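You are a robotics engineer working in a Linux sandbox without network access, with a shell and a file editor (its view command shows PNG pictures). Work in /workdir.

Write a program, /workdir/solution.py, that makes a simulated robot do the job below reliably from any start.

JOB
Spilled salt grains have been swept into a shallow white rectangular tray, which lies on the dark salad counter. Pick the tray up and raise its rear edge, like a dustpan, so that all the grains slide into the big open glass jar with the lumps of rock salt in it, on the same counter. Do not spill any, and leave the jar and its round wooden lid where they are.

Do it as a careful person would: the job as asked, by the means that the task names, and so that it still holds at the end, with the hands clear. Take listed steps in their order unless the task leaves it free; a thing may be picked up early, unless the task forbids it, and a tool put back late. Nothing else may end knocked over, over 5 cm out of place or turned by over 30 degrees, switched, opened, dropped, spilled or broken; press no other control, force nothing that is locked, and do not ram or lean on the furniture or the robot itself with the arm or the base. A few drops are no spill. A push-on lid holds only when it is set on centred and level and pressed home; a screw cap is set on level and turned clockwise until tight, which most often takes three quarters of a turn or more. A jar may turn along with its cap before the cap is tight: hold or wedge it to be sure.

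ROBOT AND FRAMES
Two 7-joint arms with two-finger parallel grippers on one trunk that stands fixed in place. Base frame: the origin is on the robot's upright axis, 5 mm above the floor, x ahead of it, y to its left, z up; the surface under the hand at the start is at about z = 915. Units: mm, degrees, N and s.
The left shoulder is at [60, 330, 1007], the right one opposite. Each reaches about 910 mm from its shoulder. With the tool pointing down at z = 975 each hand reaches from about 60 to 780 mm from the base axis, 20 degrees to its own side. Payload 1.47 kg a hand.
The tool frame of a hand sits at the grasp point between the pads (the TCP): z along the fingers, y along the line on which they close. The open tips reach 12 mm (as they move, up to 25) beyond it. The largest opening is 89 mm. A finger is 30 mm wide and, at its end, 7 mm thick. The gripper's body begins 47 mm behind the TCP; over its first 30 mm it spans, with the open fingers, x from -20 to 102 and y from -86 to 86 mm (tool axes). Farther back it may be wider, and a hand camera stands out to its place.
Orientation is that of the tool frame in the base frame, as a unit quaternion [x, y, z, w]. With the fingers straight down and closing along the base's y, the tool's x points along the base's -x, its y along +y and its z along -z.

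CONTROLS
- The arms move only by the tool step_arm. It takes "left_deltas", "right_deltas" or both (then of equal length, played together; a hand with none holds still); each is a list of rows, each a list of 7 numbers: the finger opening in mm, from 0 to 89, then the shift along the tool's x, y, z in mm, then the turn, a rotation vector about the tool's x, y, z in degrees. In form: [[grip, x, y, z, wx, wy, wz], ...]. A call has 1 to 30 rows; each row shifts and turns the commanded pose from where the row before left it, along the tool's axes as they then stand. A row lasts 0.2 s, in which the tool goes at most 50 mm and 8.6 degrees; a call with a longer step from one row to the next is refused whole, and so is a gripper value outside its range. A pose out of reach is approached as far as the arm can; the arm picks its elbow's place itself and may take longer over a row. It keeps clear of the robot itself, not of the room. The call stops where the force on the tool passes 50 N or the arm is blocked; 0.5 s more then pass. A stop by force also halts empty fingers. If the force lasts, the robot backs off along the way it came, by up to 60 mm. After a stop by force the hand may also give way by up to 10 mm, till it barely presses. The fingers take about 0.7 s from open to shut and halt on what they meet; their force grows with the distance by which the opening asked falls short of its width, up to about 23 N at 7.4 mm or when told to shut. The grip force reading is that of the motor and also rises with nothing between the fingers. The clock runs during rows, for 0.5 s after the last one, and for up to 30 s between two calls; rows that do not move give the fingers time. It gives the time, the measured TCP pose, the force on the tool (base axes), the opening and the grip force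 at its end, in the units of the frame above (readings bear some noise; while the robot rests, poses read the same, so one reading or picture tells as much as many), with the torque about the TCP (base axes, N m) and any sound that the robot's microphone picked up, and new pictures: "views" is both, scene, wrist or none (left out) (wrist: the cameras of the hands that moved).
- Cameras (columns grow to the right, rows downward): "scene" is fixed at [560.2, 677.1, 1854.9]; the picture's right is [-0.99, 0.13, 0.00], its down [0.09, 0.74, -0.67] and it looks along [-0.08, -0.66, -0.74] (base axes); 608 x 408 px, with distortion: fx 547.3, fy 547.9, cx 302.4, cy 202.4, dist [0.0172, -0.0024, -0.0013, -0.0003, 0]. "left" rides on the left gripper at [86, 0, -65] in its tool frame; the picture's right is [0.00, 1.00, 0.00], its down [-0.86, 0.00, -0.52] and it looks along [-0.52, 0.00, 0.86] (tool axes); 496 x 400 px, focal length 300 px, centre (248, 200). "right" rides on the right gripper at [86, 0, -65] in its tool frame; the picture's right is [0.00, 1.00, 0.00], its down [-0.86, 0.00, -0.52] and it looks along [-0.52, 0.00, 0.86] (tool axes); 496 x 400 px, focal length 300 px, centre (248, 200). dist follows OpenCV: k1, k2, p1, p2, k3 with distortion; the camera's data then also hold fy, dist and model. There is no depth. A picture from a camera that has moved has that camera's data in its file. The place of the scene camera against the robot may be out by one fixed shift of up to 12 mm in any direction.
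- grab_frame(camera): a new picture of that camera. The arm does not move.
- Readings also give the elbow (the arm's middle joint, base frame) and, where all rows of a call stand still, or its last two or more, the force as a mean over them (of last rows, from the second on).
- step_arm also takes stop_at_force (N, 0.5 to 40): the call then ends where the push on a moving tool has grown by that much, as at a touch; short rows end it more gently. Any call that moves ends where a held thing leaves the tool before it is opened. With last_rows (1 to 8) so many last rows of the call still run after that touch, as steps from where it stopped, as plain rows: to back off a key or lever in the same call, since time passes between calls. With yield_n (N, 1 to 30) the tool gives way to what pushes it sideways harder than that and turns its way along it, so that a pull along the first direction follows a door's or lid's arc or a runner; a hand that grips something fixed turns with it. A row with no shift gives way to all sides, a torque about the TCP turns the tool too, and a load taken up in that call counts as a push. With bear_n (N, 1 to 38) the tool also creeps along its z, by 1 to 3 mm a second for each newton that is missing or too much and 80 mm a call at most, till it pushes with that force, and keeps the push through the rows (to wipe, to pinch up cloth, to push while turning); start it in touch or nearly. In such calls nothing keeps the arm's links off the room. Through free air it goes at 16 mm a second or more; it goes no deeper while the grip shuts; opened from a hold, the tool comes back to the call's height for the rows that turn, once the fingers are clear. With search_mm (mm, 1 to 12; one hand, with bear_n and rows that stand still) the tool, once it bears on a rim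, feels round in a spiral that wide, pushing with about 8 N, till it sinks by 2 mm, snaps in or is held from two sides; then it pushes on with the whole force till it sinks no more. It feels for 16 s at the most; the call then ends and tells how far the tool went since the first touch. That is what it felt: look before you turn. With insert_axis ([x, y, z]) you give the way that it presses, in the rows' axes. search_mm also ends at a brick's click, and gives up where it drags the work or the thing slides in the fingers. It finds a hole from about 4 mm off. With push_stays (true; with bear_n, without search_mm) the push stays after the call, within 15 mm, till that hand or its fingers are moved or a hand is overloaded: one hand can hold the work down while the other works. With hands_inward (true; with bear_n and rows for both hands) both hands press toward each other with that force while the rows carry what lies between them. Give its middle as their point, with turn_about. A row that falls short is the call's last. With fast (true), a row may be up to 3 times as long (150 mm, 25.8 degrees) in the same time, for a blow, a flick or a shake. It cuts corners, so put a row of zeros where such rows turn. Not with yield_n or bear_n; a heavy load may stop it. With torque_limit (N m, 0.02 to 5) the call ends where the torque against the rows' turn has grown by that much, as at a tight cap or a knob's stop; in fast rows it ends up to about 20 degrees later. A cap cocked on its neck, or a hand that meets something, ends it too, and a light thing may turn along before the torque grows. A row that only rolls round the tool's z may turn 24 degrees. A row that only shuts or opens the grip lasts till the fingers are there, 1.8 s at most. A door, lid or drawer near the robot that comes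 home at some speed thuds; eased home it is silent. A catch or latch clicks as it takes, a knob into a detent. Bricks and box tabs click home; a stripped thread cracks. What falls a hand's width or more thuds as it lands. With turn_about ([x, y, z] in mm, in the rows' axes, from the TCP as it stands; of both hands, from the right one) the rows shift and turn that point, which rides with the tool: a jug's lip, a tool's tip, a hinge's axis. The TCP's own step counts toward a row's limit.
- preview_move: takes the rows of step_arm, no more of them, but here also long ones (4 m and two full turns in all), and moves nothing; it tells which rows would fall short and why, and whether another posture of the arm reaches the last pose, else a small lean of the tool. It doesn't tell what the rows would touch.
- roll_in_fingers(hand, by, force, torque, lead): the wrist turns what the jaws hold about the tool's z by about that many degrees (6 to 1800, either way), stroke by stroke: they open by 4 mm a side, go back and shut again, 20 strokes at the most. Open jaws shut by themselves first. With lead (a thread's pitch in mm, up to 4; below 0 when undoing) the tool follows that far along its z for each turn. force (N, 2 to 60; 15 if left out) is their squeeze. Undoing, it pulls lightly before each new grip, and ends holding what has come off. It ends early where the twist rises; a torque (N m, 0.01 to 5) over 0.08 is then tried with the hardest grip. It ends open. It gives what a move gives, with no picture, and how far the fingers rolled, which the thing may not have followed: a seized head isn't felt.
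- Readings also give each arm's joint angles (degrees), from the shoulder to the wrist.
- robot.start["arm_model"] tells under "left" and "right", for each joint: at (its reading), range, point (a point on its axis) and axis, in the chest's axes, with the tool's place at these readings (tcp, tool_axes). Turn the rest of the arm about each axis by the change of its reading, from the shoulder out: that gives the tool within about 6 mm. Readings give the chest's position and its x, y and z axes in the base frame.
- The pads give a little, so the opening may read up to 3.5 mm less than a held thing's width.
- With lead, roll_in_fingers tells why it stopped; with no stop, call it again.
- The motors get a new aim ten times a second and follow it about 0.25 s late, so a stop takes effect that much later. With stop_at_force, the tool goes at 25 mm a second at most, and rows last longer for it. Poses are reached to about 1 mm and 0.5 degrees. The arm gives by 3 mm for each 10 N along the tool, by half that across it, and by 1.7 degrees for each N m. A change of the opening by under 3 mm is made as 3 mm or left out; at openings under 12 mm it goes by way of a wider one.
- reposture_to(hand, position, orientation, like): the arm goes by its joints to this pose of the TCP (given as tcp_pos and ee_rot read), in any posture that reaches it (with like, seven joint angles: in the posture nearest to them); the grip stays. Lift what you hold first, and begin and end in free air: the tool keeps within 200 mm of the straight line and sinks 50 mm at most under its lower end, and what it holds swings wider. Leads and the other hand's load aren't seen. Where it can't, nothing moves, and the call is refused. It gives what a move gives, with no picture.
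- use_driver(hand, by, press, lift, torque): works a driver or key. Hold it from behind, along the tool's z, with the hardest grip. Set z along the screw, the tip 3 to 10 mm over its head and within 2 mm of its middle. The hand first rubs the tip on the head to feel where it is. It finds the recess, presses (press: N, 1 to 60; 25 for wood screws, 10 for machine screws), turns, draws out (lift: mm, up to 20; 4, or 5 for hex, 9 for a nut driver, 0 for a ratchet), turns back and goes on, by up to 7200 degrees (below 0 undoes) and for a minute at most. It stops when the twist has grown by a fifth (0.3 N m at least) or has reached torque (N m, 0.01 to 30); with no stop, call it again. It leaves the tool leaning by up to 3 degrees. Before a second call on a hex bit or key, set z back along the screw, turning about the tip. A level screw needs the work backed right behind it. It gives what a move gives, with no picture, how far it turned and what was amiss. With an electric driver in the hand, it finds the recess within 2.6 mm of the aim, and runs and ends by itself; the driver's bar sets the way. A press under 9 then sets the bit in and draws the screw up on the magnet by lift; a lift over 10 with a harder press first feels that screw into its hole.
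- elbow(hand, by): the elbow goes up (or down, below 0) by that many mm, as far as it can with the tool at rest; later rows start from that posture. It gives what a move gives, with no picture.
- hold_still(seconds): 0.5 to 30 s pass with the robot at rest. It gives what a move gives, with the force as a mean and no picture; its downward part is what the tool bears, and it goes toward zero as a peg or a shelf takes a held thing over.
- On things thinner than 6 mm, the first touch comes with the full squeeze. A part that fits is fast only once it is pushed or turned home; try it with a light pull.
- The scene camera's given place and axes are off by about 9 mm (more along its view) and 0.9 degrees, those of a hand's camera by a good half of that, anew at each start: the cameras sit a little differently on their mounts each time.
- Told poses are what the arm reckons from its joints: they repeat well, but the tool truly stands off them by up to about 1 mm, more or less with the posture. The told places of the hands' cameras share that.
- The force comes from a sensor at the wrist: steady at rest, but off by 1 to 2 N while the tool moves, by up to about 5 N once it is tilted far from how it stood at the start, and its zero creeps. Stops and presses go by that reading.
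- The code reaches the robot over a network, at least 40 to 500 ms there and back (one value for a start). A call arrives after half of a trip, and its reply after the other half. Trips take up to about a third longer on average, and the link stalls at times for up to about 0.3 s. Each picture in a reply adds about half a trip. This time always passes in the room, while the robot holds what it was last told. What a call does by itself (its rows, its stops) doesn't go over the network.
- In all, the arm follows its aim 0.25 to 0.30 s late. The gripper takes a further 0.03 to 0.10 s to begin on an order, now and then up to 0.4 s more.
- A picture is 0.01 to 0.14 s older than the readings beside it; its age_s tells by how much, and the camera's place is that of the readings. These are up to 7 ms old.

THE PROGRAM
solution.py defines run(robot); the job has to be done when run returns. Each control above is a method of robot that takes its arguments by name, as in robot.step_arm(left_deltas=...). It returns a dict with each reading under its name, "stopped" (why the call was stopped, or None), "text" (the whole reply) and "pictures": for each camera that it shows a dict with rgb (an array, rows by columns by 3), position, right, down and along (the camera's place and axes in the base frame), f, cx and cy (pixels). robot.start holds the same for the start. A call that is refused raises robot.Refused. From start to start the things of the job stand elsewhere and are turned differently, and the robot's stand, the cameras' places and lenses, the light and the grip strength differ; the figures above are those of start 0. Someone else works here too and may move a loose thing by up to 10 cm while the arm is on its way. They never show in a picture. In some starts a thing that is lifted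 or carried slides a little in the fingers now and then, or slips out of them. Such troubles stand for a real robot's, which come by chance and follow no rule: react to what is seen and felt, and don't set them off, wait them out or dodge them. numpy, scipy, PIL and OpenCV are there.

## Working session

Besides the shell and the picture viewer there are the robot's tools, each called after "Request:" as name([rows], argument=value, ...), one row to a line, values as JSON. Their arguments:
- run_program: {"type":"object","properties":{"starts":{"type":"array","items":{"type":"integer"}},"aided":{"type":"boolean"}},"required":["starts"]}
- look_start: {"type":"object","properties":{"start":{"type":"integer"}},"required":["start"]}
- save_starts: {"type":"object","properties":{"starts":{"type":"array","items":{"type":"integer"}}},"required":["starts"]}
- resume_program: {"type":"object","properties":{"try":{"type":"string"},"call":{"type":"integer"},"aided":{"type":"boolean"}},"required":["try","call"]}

Start 0 reads:
time_s: 0.0
left_tcp_pos: [285.9, 144.8, 1340.9]
left_ee_rot: [0.0, 1.0, 0.0, 0.0]
left_wrist_force: [0.0, 0.0, 0.0]
left_moment: [0.0, 0.0, 0.0]
left_grip_width: 88.8
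left_grip_force: 0.0
left_joint angles: [36.7, -8.6, 2.0, 57.7, 0.4, 130.9, -141.1]
left_elbow: [65.1, 324.1, 1305.1]
right_tcp_pos: [310.4, -78.7, 1340.3]
right_ee_rot: [-0.001, 1.0, 0.0, 0.0]
right_wrist_force: [0.0, 0.0, 0.0]
right_moment: [0.0, 0.0, 0.0]
right_grip_width: 88.8
right_grip_force: 0.0
right_joint angles: [44.2, 7.7, 1.2, 37.3, -0.2, 135.0, -134.8]
right_elbow: [125.0, -264.9, 1290.1]
chest position: [-0.2, -0.1, 1007.1]
chest axes: [[1.0, -0.0001, 0.0], [0.0001, 1.0, 0.0], [0.0, 0.0, 1.0]]
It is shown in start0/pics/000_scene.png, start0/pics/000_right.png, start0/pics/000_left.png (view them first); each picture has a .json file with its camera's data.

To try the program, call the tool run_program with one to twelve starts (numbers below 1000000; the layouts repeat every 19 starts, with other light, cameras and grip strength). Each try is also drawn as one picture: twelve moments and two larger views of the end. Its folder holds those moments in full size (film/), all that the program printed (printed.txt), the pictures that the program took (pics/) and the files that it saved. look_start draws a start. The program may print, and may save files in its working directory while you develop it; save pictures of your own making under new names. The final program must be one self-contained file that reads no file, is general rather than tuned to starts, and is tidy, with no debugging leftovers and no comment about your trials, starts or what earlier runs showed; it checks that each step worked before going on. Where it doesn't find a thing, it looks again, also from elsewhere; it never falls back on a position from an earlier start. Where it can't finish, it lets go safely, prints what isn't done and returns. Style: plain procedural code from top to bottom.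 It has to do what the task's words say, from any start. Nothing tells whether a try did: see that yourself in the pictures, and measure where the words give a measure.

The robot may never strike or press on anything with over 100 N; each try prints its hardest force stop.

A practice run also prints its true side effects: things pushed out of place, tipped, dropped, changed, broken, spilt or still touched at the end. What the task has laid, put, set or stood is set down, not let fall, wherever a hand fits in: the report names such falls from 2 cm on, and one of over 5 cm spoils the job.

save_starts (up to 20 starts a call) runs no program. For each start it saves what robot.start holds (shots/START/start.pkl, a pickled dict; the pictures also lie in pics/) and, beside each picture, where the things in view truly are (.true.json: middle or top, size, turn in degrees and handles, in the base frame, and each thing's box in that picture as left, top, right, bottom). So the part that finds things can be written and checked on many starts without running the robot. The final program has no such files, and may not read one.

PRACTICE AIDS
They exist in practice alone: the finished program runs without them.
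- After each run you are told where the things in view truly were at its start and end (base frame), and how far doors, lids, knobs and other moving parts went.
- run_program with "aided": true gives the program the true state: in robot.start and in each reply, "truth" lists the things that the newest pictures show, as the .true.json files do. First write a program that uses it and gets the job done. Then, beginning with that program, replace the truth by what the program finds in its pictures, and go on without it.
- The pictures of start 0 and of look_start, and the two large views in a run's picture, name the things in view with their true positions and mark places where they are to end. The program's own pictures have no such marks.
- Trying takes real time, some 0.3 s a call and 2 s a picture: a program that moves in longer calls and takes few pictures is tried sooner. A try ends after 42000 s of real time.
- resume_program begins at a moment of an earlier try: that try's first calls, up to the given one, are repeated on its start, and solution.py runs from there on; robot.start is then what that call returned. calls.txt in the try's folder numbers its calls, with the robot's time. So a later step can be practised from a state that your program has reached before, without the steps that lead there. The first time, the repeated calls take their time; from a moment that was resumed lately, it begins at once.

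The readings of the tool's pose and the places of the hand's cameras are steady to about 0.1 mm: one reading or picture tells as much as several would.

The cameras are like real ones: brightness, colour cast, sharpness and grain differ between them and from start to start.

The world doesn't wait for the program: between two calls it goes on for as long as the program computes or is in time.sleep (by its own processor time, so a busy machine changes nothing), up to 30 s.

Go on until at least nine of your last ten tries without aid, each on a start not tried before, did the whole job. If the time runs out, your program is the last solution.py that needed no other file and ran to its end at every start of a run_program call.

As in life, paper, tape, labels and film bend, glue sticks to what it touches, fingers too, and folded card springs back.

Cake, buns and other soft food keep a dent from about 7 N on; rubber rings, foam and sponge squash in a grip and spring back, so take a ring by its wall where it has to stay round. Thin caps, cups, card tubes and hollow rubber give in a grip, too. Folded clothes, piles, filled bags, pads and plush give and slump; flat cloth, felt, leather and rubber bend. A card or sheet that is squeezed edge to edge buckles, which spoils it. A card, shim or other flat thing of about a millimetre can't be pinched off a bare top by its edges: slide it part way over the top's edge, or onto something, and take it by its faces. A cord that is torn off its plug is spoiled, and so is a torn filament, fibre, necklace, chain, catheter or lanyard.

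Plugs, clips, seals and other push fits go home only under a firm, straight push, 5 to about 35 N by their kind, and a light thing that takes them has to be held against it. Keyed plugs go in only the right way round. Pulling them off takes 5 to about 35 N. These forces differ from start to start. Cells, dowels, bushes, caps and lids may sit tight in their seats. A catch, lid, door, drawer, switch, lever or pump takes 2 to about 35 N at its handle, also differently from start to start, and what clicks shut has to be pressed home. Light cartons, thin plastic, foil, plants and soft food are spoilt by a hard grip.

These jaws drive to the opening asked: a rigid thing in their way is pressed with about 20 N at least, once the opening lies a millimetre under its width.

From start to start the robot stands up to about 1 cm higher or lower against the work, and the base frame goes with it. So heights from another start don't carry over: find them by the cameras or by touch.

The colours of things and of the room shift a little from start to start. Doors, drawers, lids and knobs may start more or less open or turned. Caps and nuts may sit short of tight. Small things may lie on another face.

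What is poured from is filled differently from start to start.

```bash
cd /workdir; ls -laR . | head -50; cat start0/pics/*.json; nproc; python3 -c "import numpy, scipy, cv2, PIL; print(numpy.__version__, scipy.__version__, cv2.__version__, PIL.__version__)"
```

```text
.:
total 16
drwxr-xr-x  4 agent agent 4096 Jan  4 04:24 .
drwxr-xr-x 22 root  root  4096 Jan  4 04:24 ..
drwxr-xr-x  2 agent agent 4096 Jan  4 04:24 pics
drwxr-xr-x  3 agent agent 4096 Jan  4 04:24 start0

./pics:
total 8
drwxr-xr-x 2 agent agent 4096 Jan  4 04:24 .
drwxr-xr-x 4 agent agent 4096 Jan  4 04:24 ..

./start0:
total 12
drwxr-xr-x 3 agent agent 4096 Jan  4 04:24 .
drwxr-xr-x 4 agent agent 4096 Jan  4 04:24 ..
drwxr-xr-x 2 agent agent 4096 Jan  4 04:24 pics

./start0/pics:
total 972
drwxr-xr-x 2 agent agent   4096 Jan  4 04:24 .
drwxr-xr-x 3 agent agent   4096 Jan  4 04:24 ..
-rw-r--r-- 1 agent agent    194 Jan  1  1970 000_left.json
-rw-r--r-- 1 agent agent 300160 Jan  1  1970 000_left.png
-rw-r--r-- 1 agent agent    191 Jan  1  1970 000_right.json
-rw-r--r-- 1 agent agent 283820 Jan  1  1970 000_right.png
-rw-r--r-- 1 agent agent    275 Jan  1  1970 000_scene.json
-rw-r--r-- 1 agent agent 383277 Jan  1  1970 000_scene.png
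{"position": [200.8, 145.4, 1405.1], "right": [-0.0002, 1.0, 0.0013], "down": [0.8556, -0.0005, 0.5177], "along": [0.5177, 0.0012, -0.8556], "f": 300.2, "cx": 248.0, "cy": 200.0, "age_s": 0.044}{"position": [224.1, -78.4, 1404.3], "right": [-0.001, 1.0, 0.0024], "down": [0.8553, -0.0004, 0.518], "along": [0.518, 0.0026, -0.8553], "f": 300.2, "cx": 248.0, "cy": 200.0, "age_s": 0.029}{"position": [560.2, 677.1, 1854.9], "right": [-0.992, 0.1266, 0.0], "down": [0.0939, 0.7361, -0.6703], "along": [-0.0848, -0.6649, -0.7421], "f": 547.3, "cx": 302.4, "cy": 202.4, "fy": 547.9, "dist": [0.0172, -0.0024, -0.0013, -0.0003, 0], "model": "radial", "age_s": 0.016}2
2.3.5 1.16.1 4.12.0 12.3.0
```

View /workdir/start0/pics/000_scene.png

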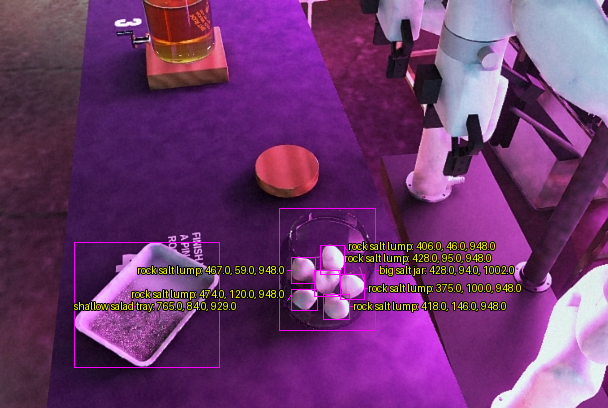

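View /workdir/start0/pics/000_right.png

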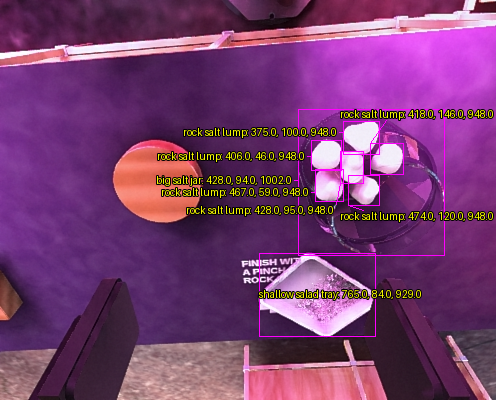

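View /workdir/start0/pics/000_left.png

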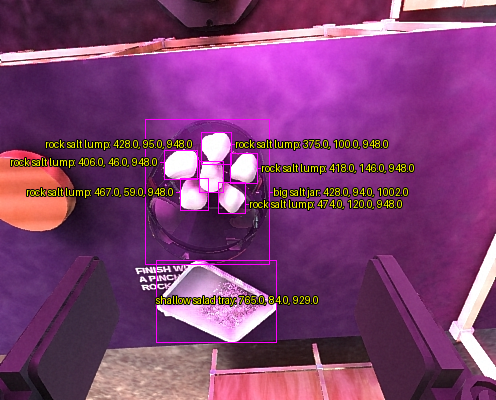

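Request:
save_starts(starts=[0,1,2,3,4,5,6,7,8,9,10,11,12,13,14,15,16,17,18])

```text
shots/0: start.pkl, pics/000_scene.true.json, pics/000_right.true.json, pics/000_left.true.json
shots/1: start.pkl, pics/000_scene.true.json, pics/000_right.true.json, pics/000_left.true.json
shots/2: start.pkl, pics/000_scene.true.json, pics/000_right.true.json, pics/000_left.true.json
shots/3: start.pkl, pics/000_scene.true.json, pics/000_right.true.json, pics/000_left.true.json
shots/4: start.pkl, pics/000_scene.true.json, pics/000_right.true.json, pics/000_left.true.json
shots/5: start.pkl, pics/000_scene.true.json, pics/000_right.true.json, pics/000_left.true.json
shots/6: start.pkl, pics/000_scene.true.json, pics/000_right.true.json, pics/000_left.true.json
shots/7: start.pkl, pics/000_scene.true.json, pics/000_right.true.json, pics/000_left.true.json
shots/8: start.pkl, pics/000_scene.true.json, pics/000_right.true.json, pics/000_left.true.json
shots/9: start.pkl, pics/000_scene.true.json, pics/000_right.true.json, pics/000_left.true.json
shots/10: start.pkl, pics/000_scene.true.json, pics/000_right.true.json, pics/000_left.true.json
shots/11: start.pkl, pics/000_scene.true.json, pics/000_right.true.json, pics/000_left.true.json
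shots/12: start.pkl, pics/000_scene.true.json, pics/000_right.true.json, pics/000_left.true.json
shots/13: start.pkl, pics/000_scene.true.json, pics/000_right.true.json, pics/000_left.true.json
shots/14: start.pkl, pics/000_scene.true.json, pics/000_right.true.json, pics/000_left.true.json
shots/15: start.pkl, pics/000_scene.true.json, pics/000_right.true.json, pics/000_left.true.json
shots/16: start.pkl, pics/000_scene.true.json, pics/000_right.true.json, pics/000_left.true.json
shots/17: start.pkl, pics/000_scene.true.json, pics/000_right.true.json, pics/000_left.true.json
shots/18: start.pkl, pics/000_scene.true.json, pics/000_right.true.json, pics/000_left.true.json
```

```bash
cd /workdir; cat shots/0/pics/000_scene.true.json; echo; python3 -c "
import pickle
s=pickle.load(open('shots/0/start.pkl','rb'))
for k,v in s.items():
    if k=='pictures':
        for c,p in v.items(): print(c,{a:(b if a!='rgb' else b.shape) for a,b in p.items()})
    else: print(k,repr(v))
"; ls shots/0/pics
```

```text
{"time_s": 0.0, "things": [{"name": "shallow salad tray", "centre": [765.0, 84.0, 929.0], "size": [220.0, 170.0, 28.0], "yaw": -127.0, "tilt": 0, "foot_top_z": [915.0, 943.0], "box": [74, 242, 219, 367]}, {"name": "big salt jar", "centre": [428.0, 94.0, 1002.0], "size": [176.0, 176.0, 175.0], "yaw": 174.0, "tilt": 0, "foot_top_z": [915.0, 1090.0], "box": [279, 208, 375, 330]}, {"name": "rock salt lump", "centre": [375.0, 100.0, 948.0], "size": [46.0, 47.0, 54.0], "yaw": 174.0, "tilt": 0, "foot_top_z": [921.0, 975.0], "box": [340, 274, 364, 299]}, {"name": "rock salt lump", "centre": [418.0, 146.0, 948.0], "size": [46.0, 47.0, 54.0], "yaw": 14.0, "tilt": 0, "foot_top_z": [921.0, 975.0], "box": [323, 294, 349, 319]}, {"name": "rock salt lump", "centre": [428.0, 95.0, 948.0],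 "size": [46.0, 47.0, 54.0], "yaw": 64.0, "tilt": 0, "foot_top_z": [921.0, 975.0], "box": [314, 270, 340, 296]}, {"name": "rock salt lump", "centre": [406.0, 46.0, 948.0], "size": [46.0, 47.0, 54.0], "yaw": -136.0, "tilt": 0, "foot_top_z": [921.0, 975.0], "box": [320, 245, 344, 274]}, {"name": "rock salt lump", "centre": [474.0, 120.0, 948.0], "size": [46.0, 47.0, 54.0], "yaw": -36.0, "tilt": 0, "foot_top_z": [921.0, 975.0], "box": [291, 289, 317, 310]}, {"name": "rock salt lump", "centre": [467.0, 59.0, 948.0], "size": [46.0, 47.0, 54.0], "yaw": -86.0, "tilt": 0, "foot_top_z": [921.0, 975.0], "box": [291, 257, 315, 283]}]}
stopped None
text 'time_s: 0.0\nleft_tcp_pos: [285.9, 144.8, 1340.9]\nleft_ee_rot: [0.0, 1.0, 0.0, 0.0]\nleft_wrist_force: [0.0, 0.0, 0.0]\nleft_moment: [0.0, 0.0, 0.0]\nleft_grip_width: 88.8\nleft_grip_force: 0.0\nleft_joint angles: [36.7, -8.6, 2.0, 57.7, 0.4, 130.9, -141.1]\nleft_elbow: [65.1, 324.1, 1305.1]\nright_tcp_pos: [310.4, -78.7, 1340.3]\nright_ee_rot: [-0.001, 1.0, 0.0, 0.0]\nright_wrist_force: [0.0, 0.0, 0.0]\nright_moment: [0.0, 0.0, 0.0]\nright_grip_width: 88.8\nright_grip_force: 0.0\nright_joint angles: [44.2, 7.7, 1.2, 37.3, -0.2, 135.0, -134.8]\nright_elbow: [125.0, -264.9, 1290.1]\nchest position: [-0.2, -0.1, 1007.1]\nchest axes: [[1.0, -0.0001, 0.0], [0.0001, 1.0, 0.0], [0.0, 0.0, 1.0]]'
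time_s 0.0
left_tcp_pos [285.9, 144.8, 1340.9]
left_ee_rot [0.0, 1.0, 0.0, 0.0]
left_wrist_force [0.0, 0.0, 0.0]
left_moment [0.0, 0.0, 0.0]
left_grip_width 88.8
left_grip_force 0.0
left_joint angles [36.7, -8.6, 2.0, 57.7, 0.4, 130.9, -141.1]
left_elbow [65.1, 324.1, 1305.1]
right_tcp_pos [310.4, -78.7, 1340.3]
right_ee_rot [-0.001, 1.0, 0.0, 0.0]
right_wrist_force [0.0, 0.0, 0.0]
right_moment [0.0, 0.0, 0.0]
right_grip_width 88.8
right_grip_force 0.0
right_joint angles [44.2, 7.7, 1.2, 37.3, -0.2, 135.0, -134.8]
right_elbow [125.0, -264.9, 1290.1]
chest position [-0.2, -0.1, 1007.1]
chest axes [[1.0, -0.0001, 0.0], [0.0001, 1.0, 0.0], [0.0, 0.0, 1.0]]
scene {'position': array([ 560.2,  677.1, 1854.9]), 'right': array([-0.992 ,  0.1266,  0.    ]), 'down': array([ 0.0939,  0.7361, -0.6703]), 'along': array([-0.0848, -0.6649, -0.7421]), 'f': 547.3, 'cx': 302.4, 'cy': 202.4, 'fy': 547.9, 'dist': array([ 0.0172, -0.0024, -0.0013, -0.0003,  0.    ]), 'model': 'radial', 'age_s': 0.016, 'rgb': (408, 608, 3)}
right {'position': array([ 224.1,  -78.4, 1404.3]), 'right': array([-0.001 ,  1.    ,  0.0024]), 'down': array([ 8.553e-01, -4.000e-04,  5.180e-01]), 'along': array([ 0.518 ,  0.0026, -0.8553]), 'f': 300.2, 'cx': 248.0, 'cy': 200.0, 'age_s': 0.029, 'rgb': (400, 496, 3)}
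left {'position': array([ 200.8,  145.4, 1405.1]), 'right': array([-2.0e-04,  1.0e+00,  1.3e-03]), 'down': array([ 8.556e-01, -5.000e-04,  5.177e-01]), 'along': array([ 0.5177,  0.0012, -0.8556]), 'f': 300.2, 'cx': 248.0, 'cy': 200.0, 'age_s': 0.044, 'rgb': (400, 496, 3)}
arm_model {'left': {'at': [36.67, -8.63, 2.02, 57.71, 0.39, 130.92, -141.07], 'range': [[-175.0, 175.0], [-116.0, 118.0], [-175.0, 175.0], [-3.0, 181.0], [-175.0, 175.0], [-95.0, 178.0], [-175.0, 175.0]], 'point': [[60.0, 330.0, 0.0], [60.0, 330.0, 0.0], [24.7, 356.3, 289.7], [65.2, 323.8, 297.6], [226.7, 192.7, 580.5], [226.7, 192.7, 580.5], [285.9, 144.9, 483.5]], 'axis': [[0.0, 0.0, -1.0], [0.5972, 0.8021, 0.0], [0.1204, -0.0896, -0.9887], [0.6248, 0.7808, 0.0053], [-0.5878, 0.4748, -0.655], [0.6283, 0.778, 0.0001], [-0.0001, -0.0001, 1.0]], 'slides': [False, False, False, False, False, False, False], 'tcp': [285.9, 144.9, 333.7], 'tool_axes': [[-1.0, -0.0002, -0.0001], [-0.0002, 1.0, 0.0001], [0.0001, 0.0001, -1.0]]}, 'right': {'at': [44.24, 7.72, 1.2, 37.27, -0.21, 134.96, -134.78], 'range': [[-175.0, 175.0], [-116.0, 118.0], [-175.0, 175.0], [-3.0, 181.0], [-175.0, 175.0], [-95.0, 178.0], [-175.0, 175.0]], 'point': [[60.0, -330.0, 0.0], [60.0, -330.0, 0.0], [88.2, -302.5, 290.3], [124.7, -265.5, 283.3], [256.7, -132.6, 580.3], [256.7, -132.6, 580.3], [310.3, -78.5, 483.4]], 'axis': [[0.0, 0.0, 1.0], [-0.6977, 0.7164, 0.0], [0.0962, 0.0937, 0.9909], [-0.7125, 0.7017, 0.0028], [0.4975, 0.5023, 0.7072], [-0.7106, 0.7036, 0.0002], [0.0005, 0.0008, -1.0]], 'slides': [False, False, False, False, False, False, False], 'tcp': [310.3, -78.4, 333.6], 'tool_axes': [[-1.0, -0.0011, -0.0005], [-0.0011, 1.0, 0.0008], [0.0005, 0.0008, -1.0]]}}
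000_left.json
000_left.png
000_left.true.json
000_right.json
000_right.png
000_right.true.json
000_scene.json
000_scene.png
000_scene.true.json
```

```bash
cd /workdir; mkdir -p dev; python3 -c "
import pickle,json,numpy as np,cv2
ims=[]
for i in range(19):
    s=pickle.load(open(f'shots/{i}/start.pkl','rb'))
    t=json.load(open(f'shots/{i}/pics/000_scene.true.json'))
    im=s['pictures']['scene']['rgb'].copy()
    im=cv2.resize(im,(608,408))
    cv2.putText(im,str(i),(5,25),0,0.9,(255,255,0),2)
    ims.append(im)
    print(i,s['pictures']['scene']['position'],s['pictures']['scene']['rgb'].shape,s['left_tcp_pos'],s['right_tcp_pos'])
ims.append(ims[0]*0)
for k in range(0,20,6):
    sub=ims[k:k+6]
    while len(sub)<6: sub.append(ims[-1])
    m=np.vstack([np.hstack(sub[:3]),np.hstack(sub[3:])])
    cv2.imwrite(f'dev/scene_{k}.png',m[:,:,::-1])
"
```

```text
0 [ 560.2  677.1 1854.9] (408, 608, 3) [285.9, 144.8, 1340.9] [310.4, -78.7, 1340.3]
1 [1317.4 -727.9 1929. ] (408, 608, 3) [282.0, 153.0, 1348.9] [300.7, -109.6, 1347.8]
2 [ 719.2 -588.6 1840.9] (408, 608, 3) [297.9, 118.7, 1344.3] [287.3, -141.9, 1344.0]
3 [1185.9 -485.6 2102.9] (408, 608, 3) [284.3, 148.0, 1344.7] [308.6, -83.6, 1344.2]
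4 [1248.7  281.8 1603.2] (408, 608, 3) [254.9, 194.1, 1347.9] [306.1, -95.0, 1347.4]
5 [ 850.1 -599.7 1742.6] (408, 608, 3) [230.7, 222.5, 1346.5] [326.9, -329.9, 1229.5]
6 [ 823.1 -602.4 1693. ] (408, 608, 3) [237.1, 216.3, 1338.8] [326.7, -329.9, 1229.3]
7 [ 568.8  646.9 1809.9] (408, 608, 3) [278.7, 157.6, 1337.0] [290.5, -134.5, 1336.6]
8 [1079.5   82.4 1852.1] (408, 608, 3) [302.3, 106.6, 1337.7] [304.3, -101.2, 1337.2]
9 [1158.8  194.6 1973.9] (408, 608, 3) [326.8, 329.4, 1229.0] [250.2, -200.2, 1351.0]
10 [1101.7  -33.8 1873.3] (408, 608, 3) [303.8, 101.7, 1351.2] [294.0, -127.5, 1350.2]
11 [1121.3  924.1 1804.8] (408, 608, 3) [269.8, 172.4, 1350.0] [295.0, -124.5, 1349.7]
12 [ 740.6 -670.5 2171.1] (408, 608, 3) [288.6, 139.3, 1348.7] [298.6, -115.6, 1348.4]
13 [1162.5 -756.7 1937.6] (408, 608, 3) [302.5, 105.1, 1354.5] [285.4, -146.3, 1354.7]
14 [1410.5  212.9 2113. ] (408, 608, 3) [295.8, 122.7, 1342.3] [284.6, -149.0, 1341.7]
15 [ 992.4 -434.  1836.8] (408, 608, 3) [301.7, 108.0, 1349.9] [287.7, -141.0, 1350.7]
16 [1141.9 -395.5 1857.5] (408, 608, 3) [279.2, 158.1, 1343.1] [298.7, -116.0, 1343.4]
17 [1042.3  572.6 1734.9] (408, 608, 3) [326.9, 330.3, 1229.8] [229.0, -223.6, 1352.8]
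18 [ 684.8  487.5 1844.6] (408, 608, 3) [299.1, 116.6, 1353.7] [305.1, -95.5, 1353.6]
```

View /workdir/dev/scene_0.png

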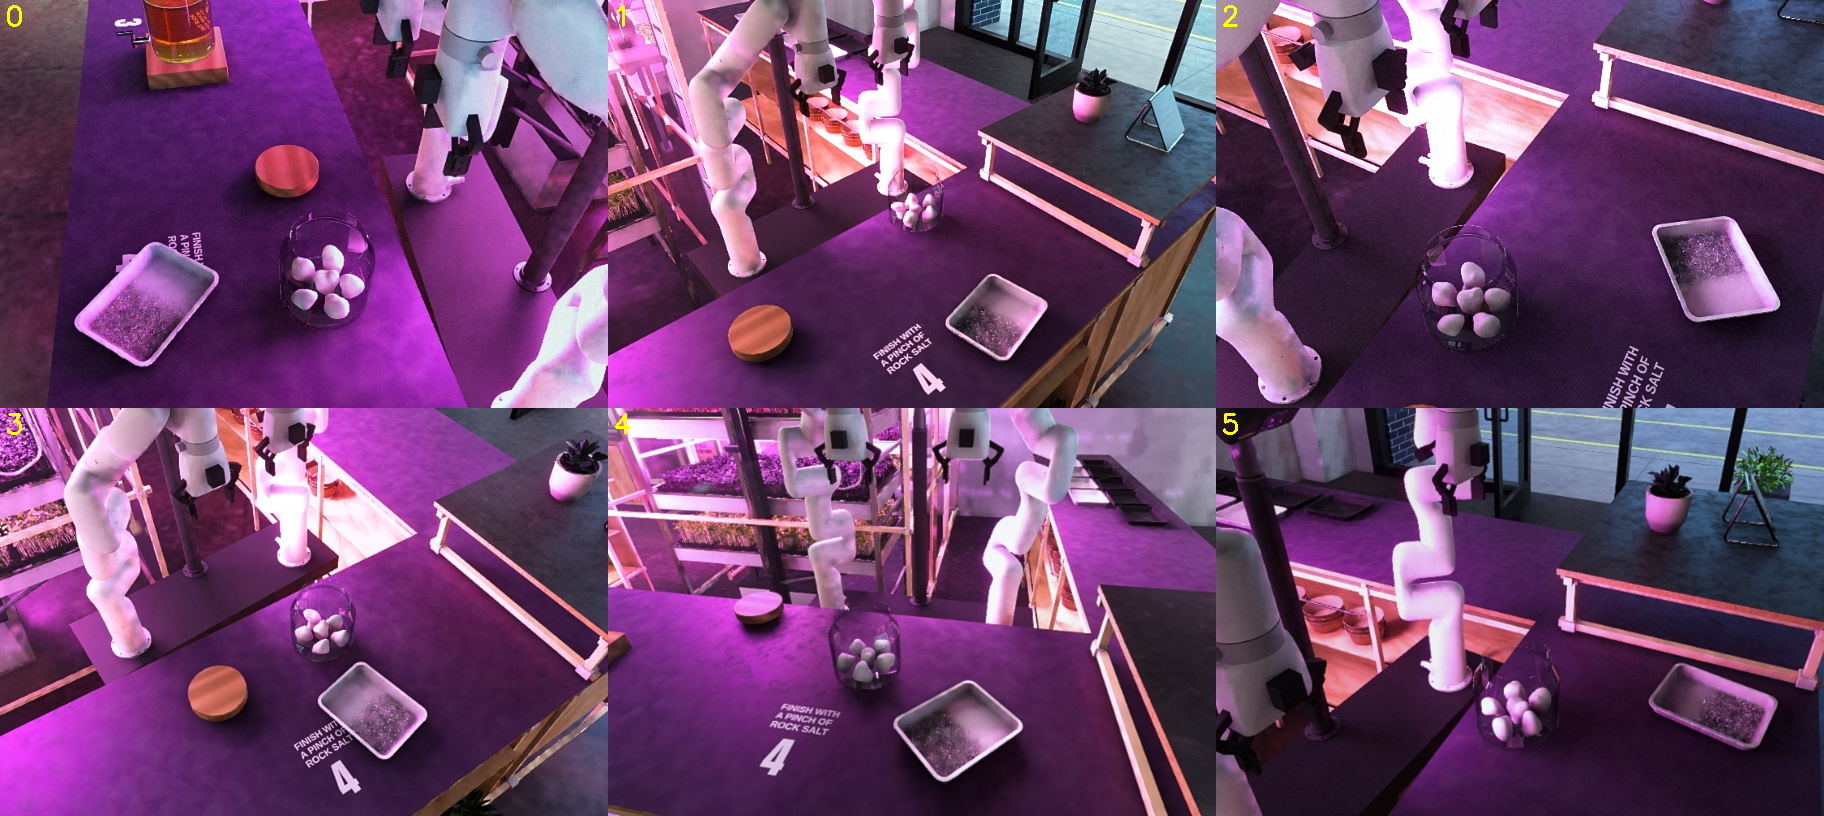

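View /workdir/dev/scene_6.png

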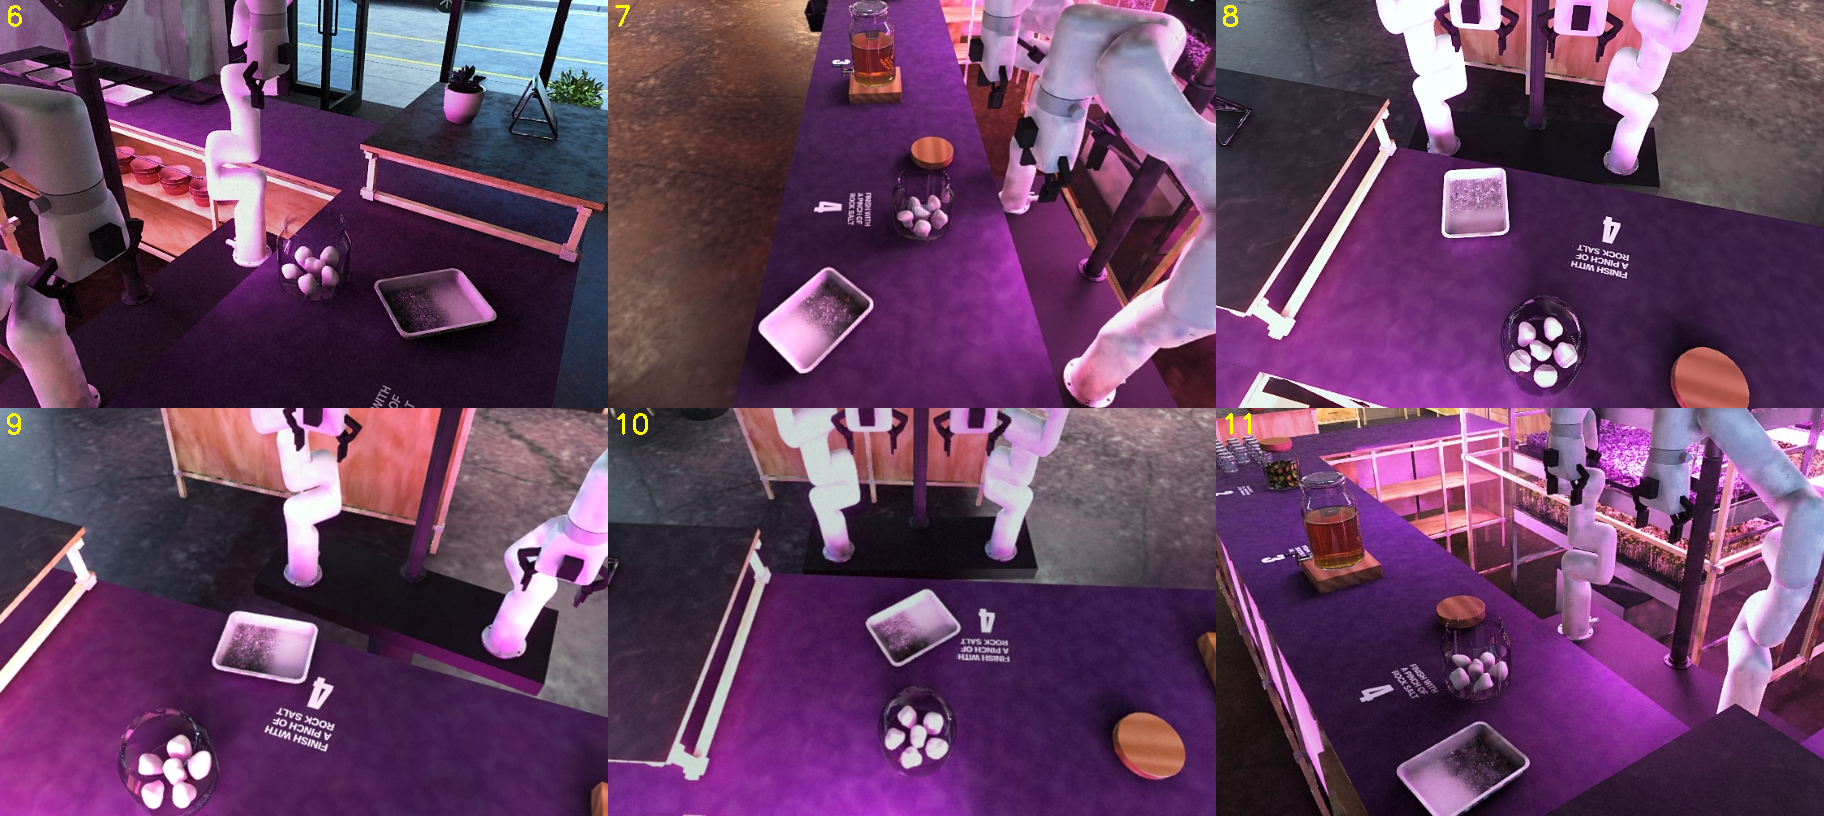

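View /workdir/dev/scene_12.png

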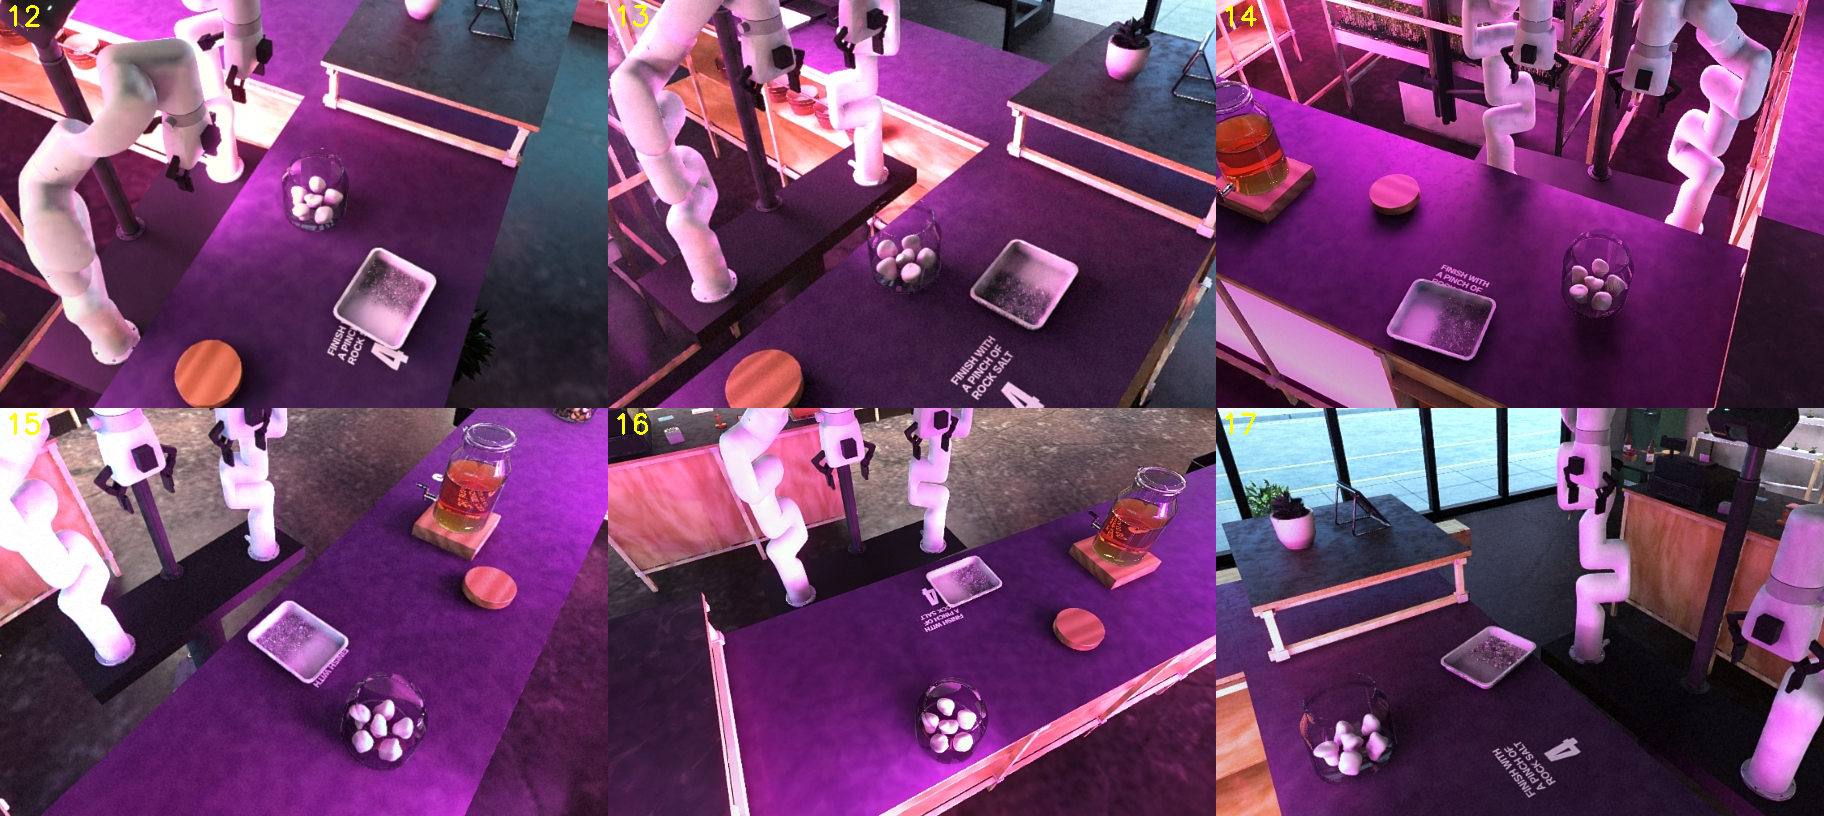

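```bash
cd /workdir; python3 -c "
import pickle,json,numpy as np,cv2
for i in range(19):
    seen={}
    for c in ['scene','left','right']:
        t=json.load(open(f'shots/{i}/pics/000_{c}.true.json'))
        for th in t['things']:
            if 'lump' in th['name']: continue
            seen.setdefault(th['name'],[th,''])[1]+=c[0]
    print(i,' | '.join(f\"{n[:14]} {v[0]['centre']} {v[0]['size']} {v[0]['yaw']} {v[1]}\" for n,v in sorted(seen.items())))
"
```

```text
0 big salt jar [428.0, 94.0, 1002.0] [176.0, 176.0, 175.0] 174.0 slr | shallow salad  [765.0, 84.0, 929.0] [220.0, 170.0, 28.0] -127.0 slr
1 big salt jar [431.0, 111.0, 1010.0] [176.0, 176.0, 175.0] 156.0 slr | shallow salad  [874.0, -22.0, 937.0] [220.0, 170.0, 28.0] 98.0 slr
2 big salt jar [393.0, -132.0, 1006.0] [176.0, 176.0, 175.0] 41.0 slr | shallow salad  [777.0, 149.0, 932.0] [220.0, 170.0, 28.0] -56.0 slr
3 big salt jar [524.0, 82.0, 1006.0] [176.0, 176.0, 175.0] 101.0 slr | shallow salad  [781.0, 37.0, 933.0] [220.0, 170.0, 28.0] -172.0 slr
4 big salt jar [540.0, -8.0, 1009.0] [176.0, 176.0, 175.0] 6.0 slr | shallow salad  [694.0, 247.0, 936.0] [220.0, 170.0, 28.0] 137.0 slr
5 big salt jar [413.0, 114.0, 1008.0] [176.0, 176.0, 175.0] -18.0 slr | shallow salad  [761.0, 356.0, 934.0] [220.0, 170.0, 28.0] 174.0 slr | wooden jar lid [546.0, -333.0, 941.0] [148.0, 148.0, 42.0] 96.0 slr
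6 big salt jar [390.0, 162.0, 1001.0] [176.0, 176.0, 175.0] 0.0 slr | shallow salad  [670.0, 228.0, 927.0] [220.0, 170.0, 28.0] 46.0 slr | wooden jar lid [330.0, -426.0, 934.0] [148.0, 148.0, 42.0] 91.0 slr
7 big salt jar [439.0, -124.0, 999.0] [176.0, 176.0, 175.0] -63.0 slr | shallow salad  [736.0, 161.0, 925.0] [220.0, 170.0, 28.0] 43.0 slr
8 big salt jar [820.0, 100.0, 999.0] [176.0, 176.0, 175.0] -129.0 slr | shallow salad  [433.0, -122.0, 925.0] [220.0, 170.0, 28.0] 11.0 slr
9 big salt jar [876.0, -233.0, 1013.0] [176.0, 176.0, 175.0] 59.0 slr | shallow salad  [508.0, -219.0, 940.0] [220.0, 170.0, 28.0] 103.0 slr
10 big salt jar [869.0, -26.0, 1013.0] [176.0, 176.0, 175.0] -14.0 slr | shallow salad  [549.0, -32.0, 939.0] [220.0, 170.0, 28.0] 122.0 slr
11 big salt jar [601.0, -69.0, 1012.0] [176.0, 176.0, 175.0] -143.0 slr | shallow salad  [781.0, 185.0, 938.0] [220.0, 170.0, 28.0] 7.0 slr
12 big salt jar [443.0, 164.0, 1010.0] [176.0, 176.0, 175.0] 176.0 slr | shallow salad  [706.0, -34.0, 937.0] [220.0, 170.0, 28.0] -101.0 slr
13 big salt jar [562.0, -67.0, 1016.0] [176.0, 176.0, 175.0] -105.0 slr | shallow salad  [822.0, 63.0, 943.0] [220.0, 170.0, 28.0] 94.0 slr
14 big salt jar [550.0, 122.0, 1004.0] [176.0, 176.0, 175.0] -109.0 slr | shallow salad  [769.0, -210.0, 930.0] [220.0, 170.0, 28.0] -89.0 slr
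15 big salt jar [877.0, -41.0, 1012.0] [176.0, 176.0, 175.0] 115.0 slr | shallow salad  [562.0, 12.0, 939.0] [220.0, 170.0, 28.0] 3.0 slr
16 big salt jar [897.0, -146.0, 1005.0] [176.0, 176.0, 175.0] -133.0 slr | shallow salad  [472.0, 198.0, 931.0] [220.0, 170.0, 28.0] -92.0 slr
17 big salt jar [907.0, -196.0, 1015.0] [176.0, 176.0, 175.0] -80.0 slr | shallow salad  [486.0, -300.0, 941.0] [220.0, 170.0, 28.0] 16.0 slr
18 big salt jar [774.0, 60.0, 1015.0] [176.0, 176.0, 175.0] 17.0 slr | shallow salad  [475.0, 21.0, 941.0] [220.0, 170.0, 28.0] -30.0 slr
```

```bash
cd /workdir; python3 -c "
import pickle,json,numpy as np,cv2
for cam in ['left','right']:
  ims=[]
  for i in range(19):
    s=pickle.load(open(f'shots/{i}/start.pkl','rb'))
    im=s['pictures'][cam]['rgb'].copy()
    cv2.putText(im,str(i),(5,25),0,0.9,(255,255,0),2)
    ims.append(im)
  ims.append(ims[0]*0)
  m=np.vstack([np.hstack(ims[k:k+5]) for k in range(0,20,5)])
  cv2.imwrite(f'dev/{cam}_all.png',cv2.resize(m,None,fx=0.8,fy=0.8,interpolation=cv2.INTER_AREA)[:,:,::-1])
crops=[]
for i in [2,4,8,13,15,6]:
    s=pickle.load(open(f'shots/{i}/start.pkl','rb'))
    t=json.load(open(f'shots/{i}/pics/000_scene.true.json'))
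    row=[]
    for th in t['things'][:2]:
        b=th['box'];cx=(b[0]+b[2])//2;cy=(b[1]+b[3])//2
        im=cv2.getRectSubPix(s['pictures']['scene']['rgb'],(150,150),(cx,cy))
        row.append(cv2.resize(im,None,fx=3,fy=3,interpolation=cv2.INTER_CUBIC))
    crops.append(np.hstack(row))
cv2.imwrite('dev/crops.png',np.vstack([np.hstack(crops[k:k+2]) for k in (0,2,4)])[:,:,::-1])
"
```

```text
(no output)
```

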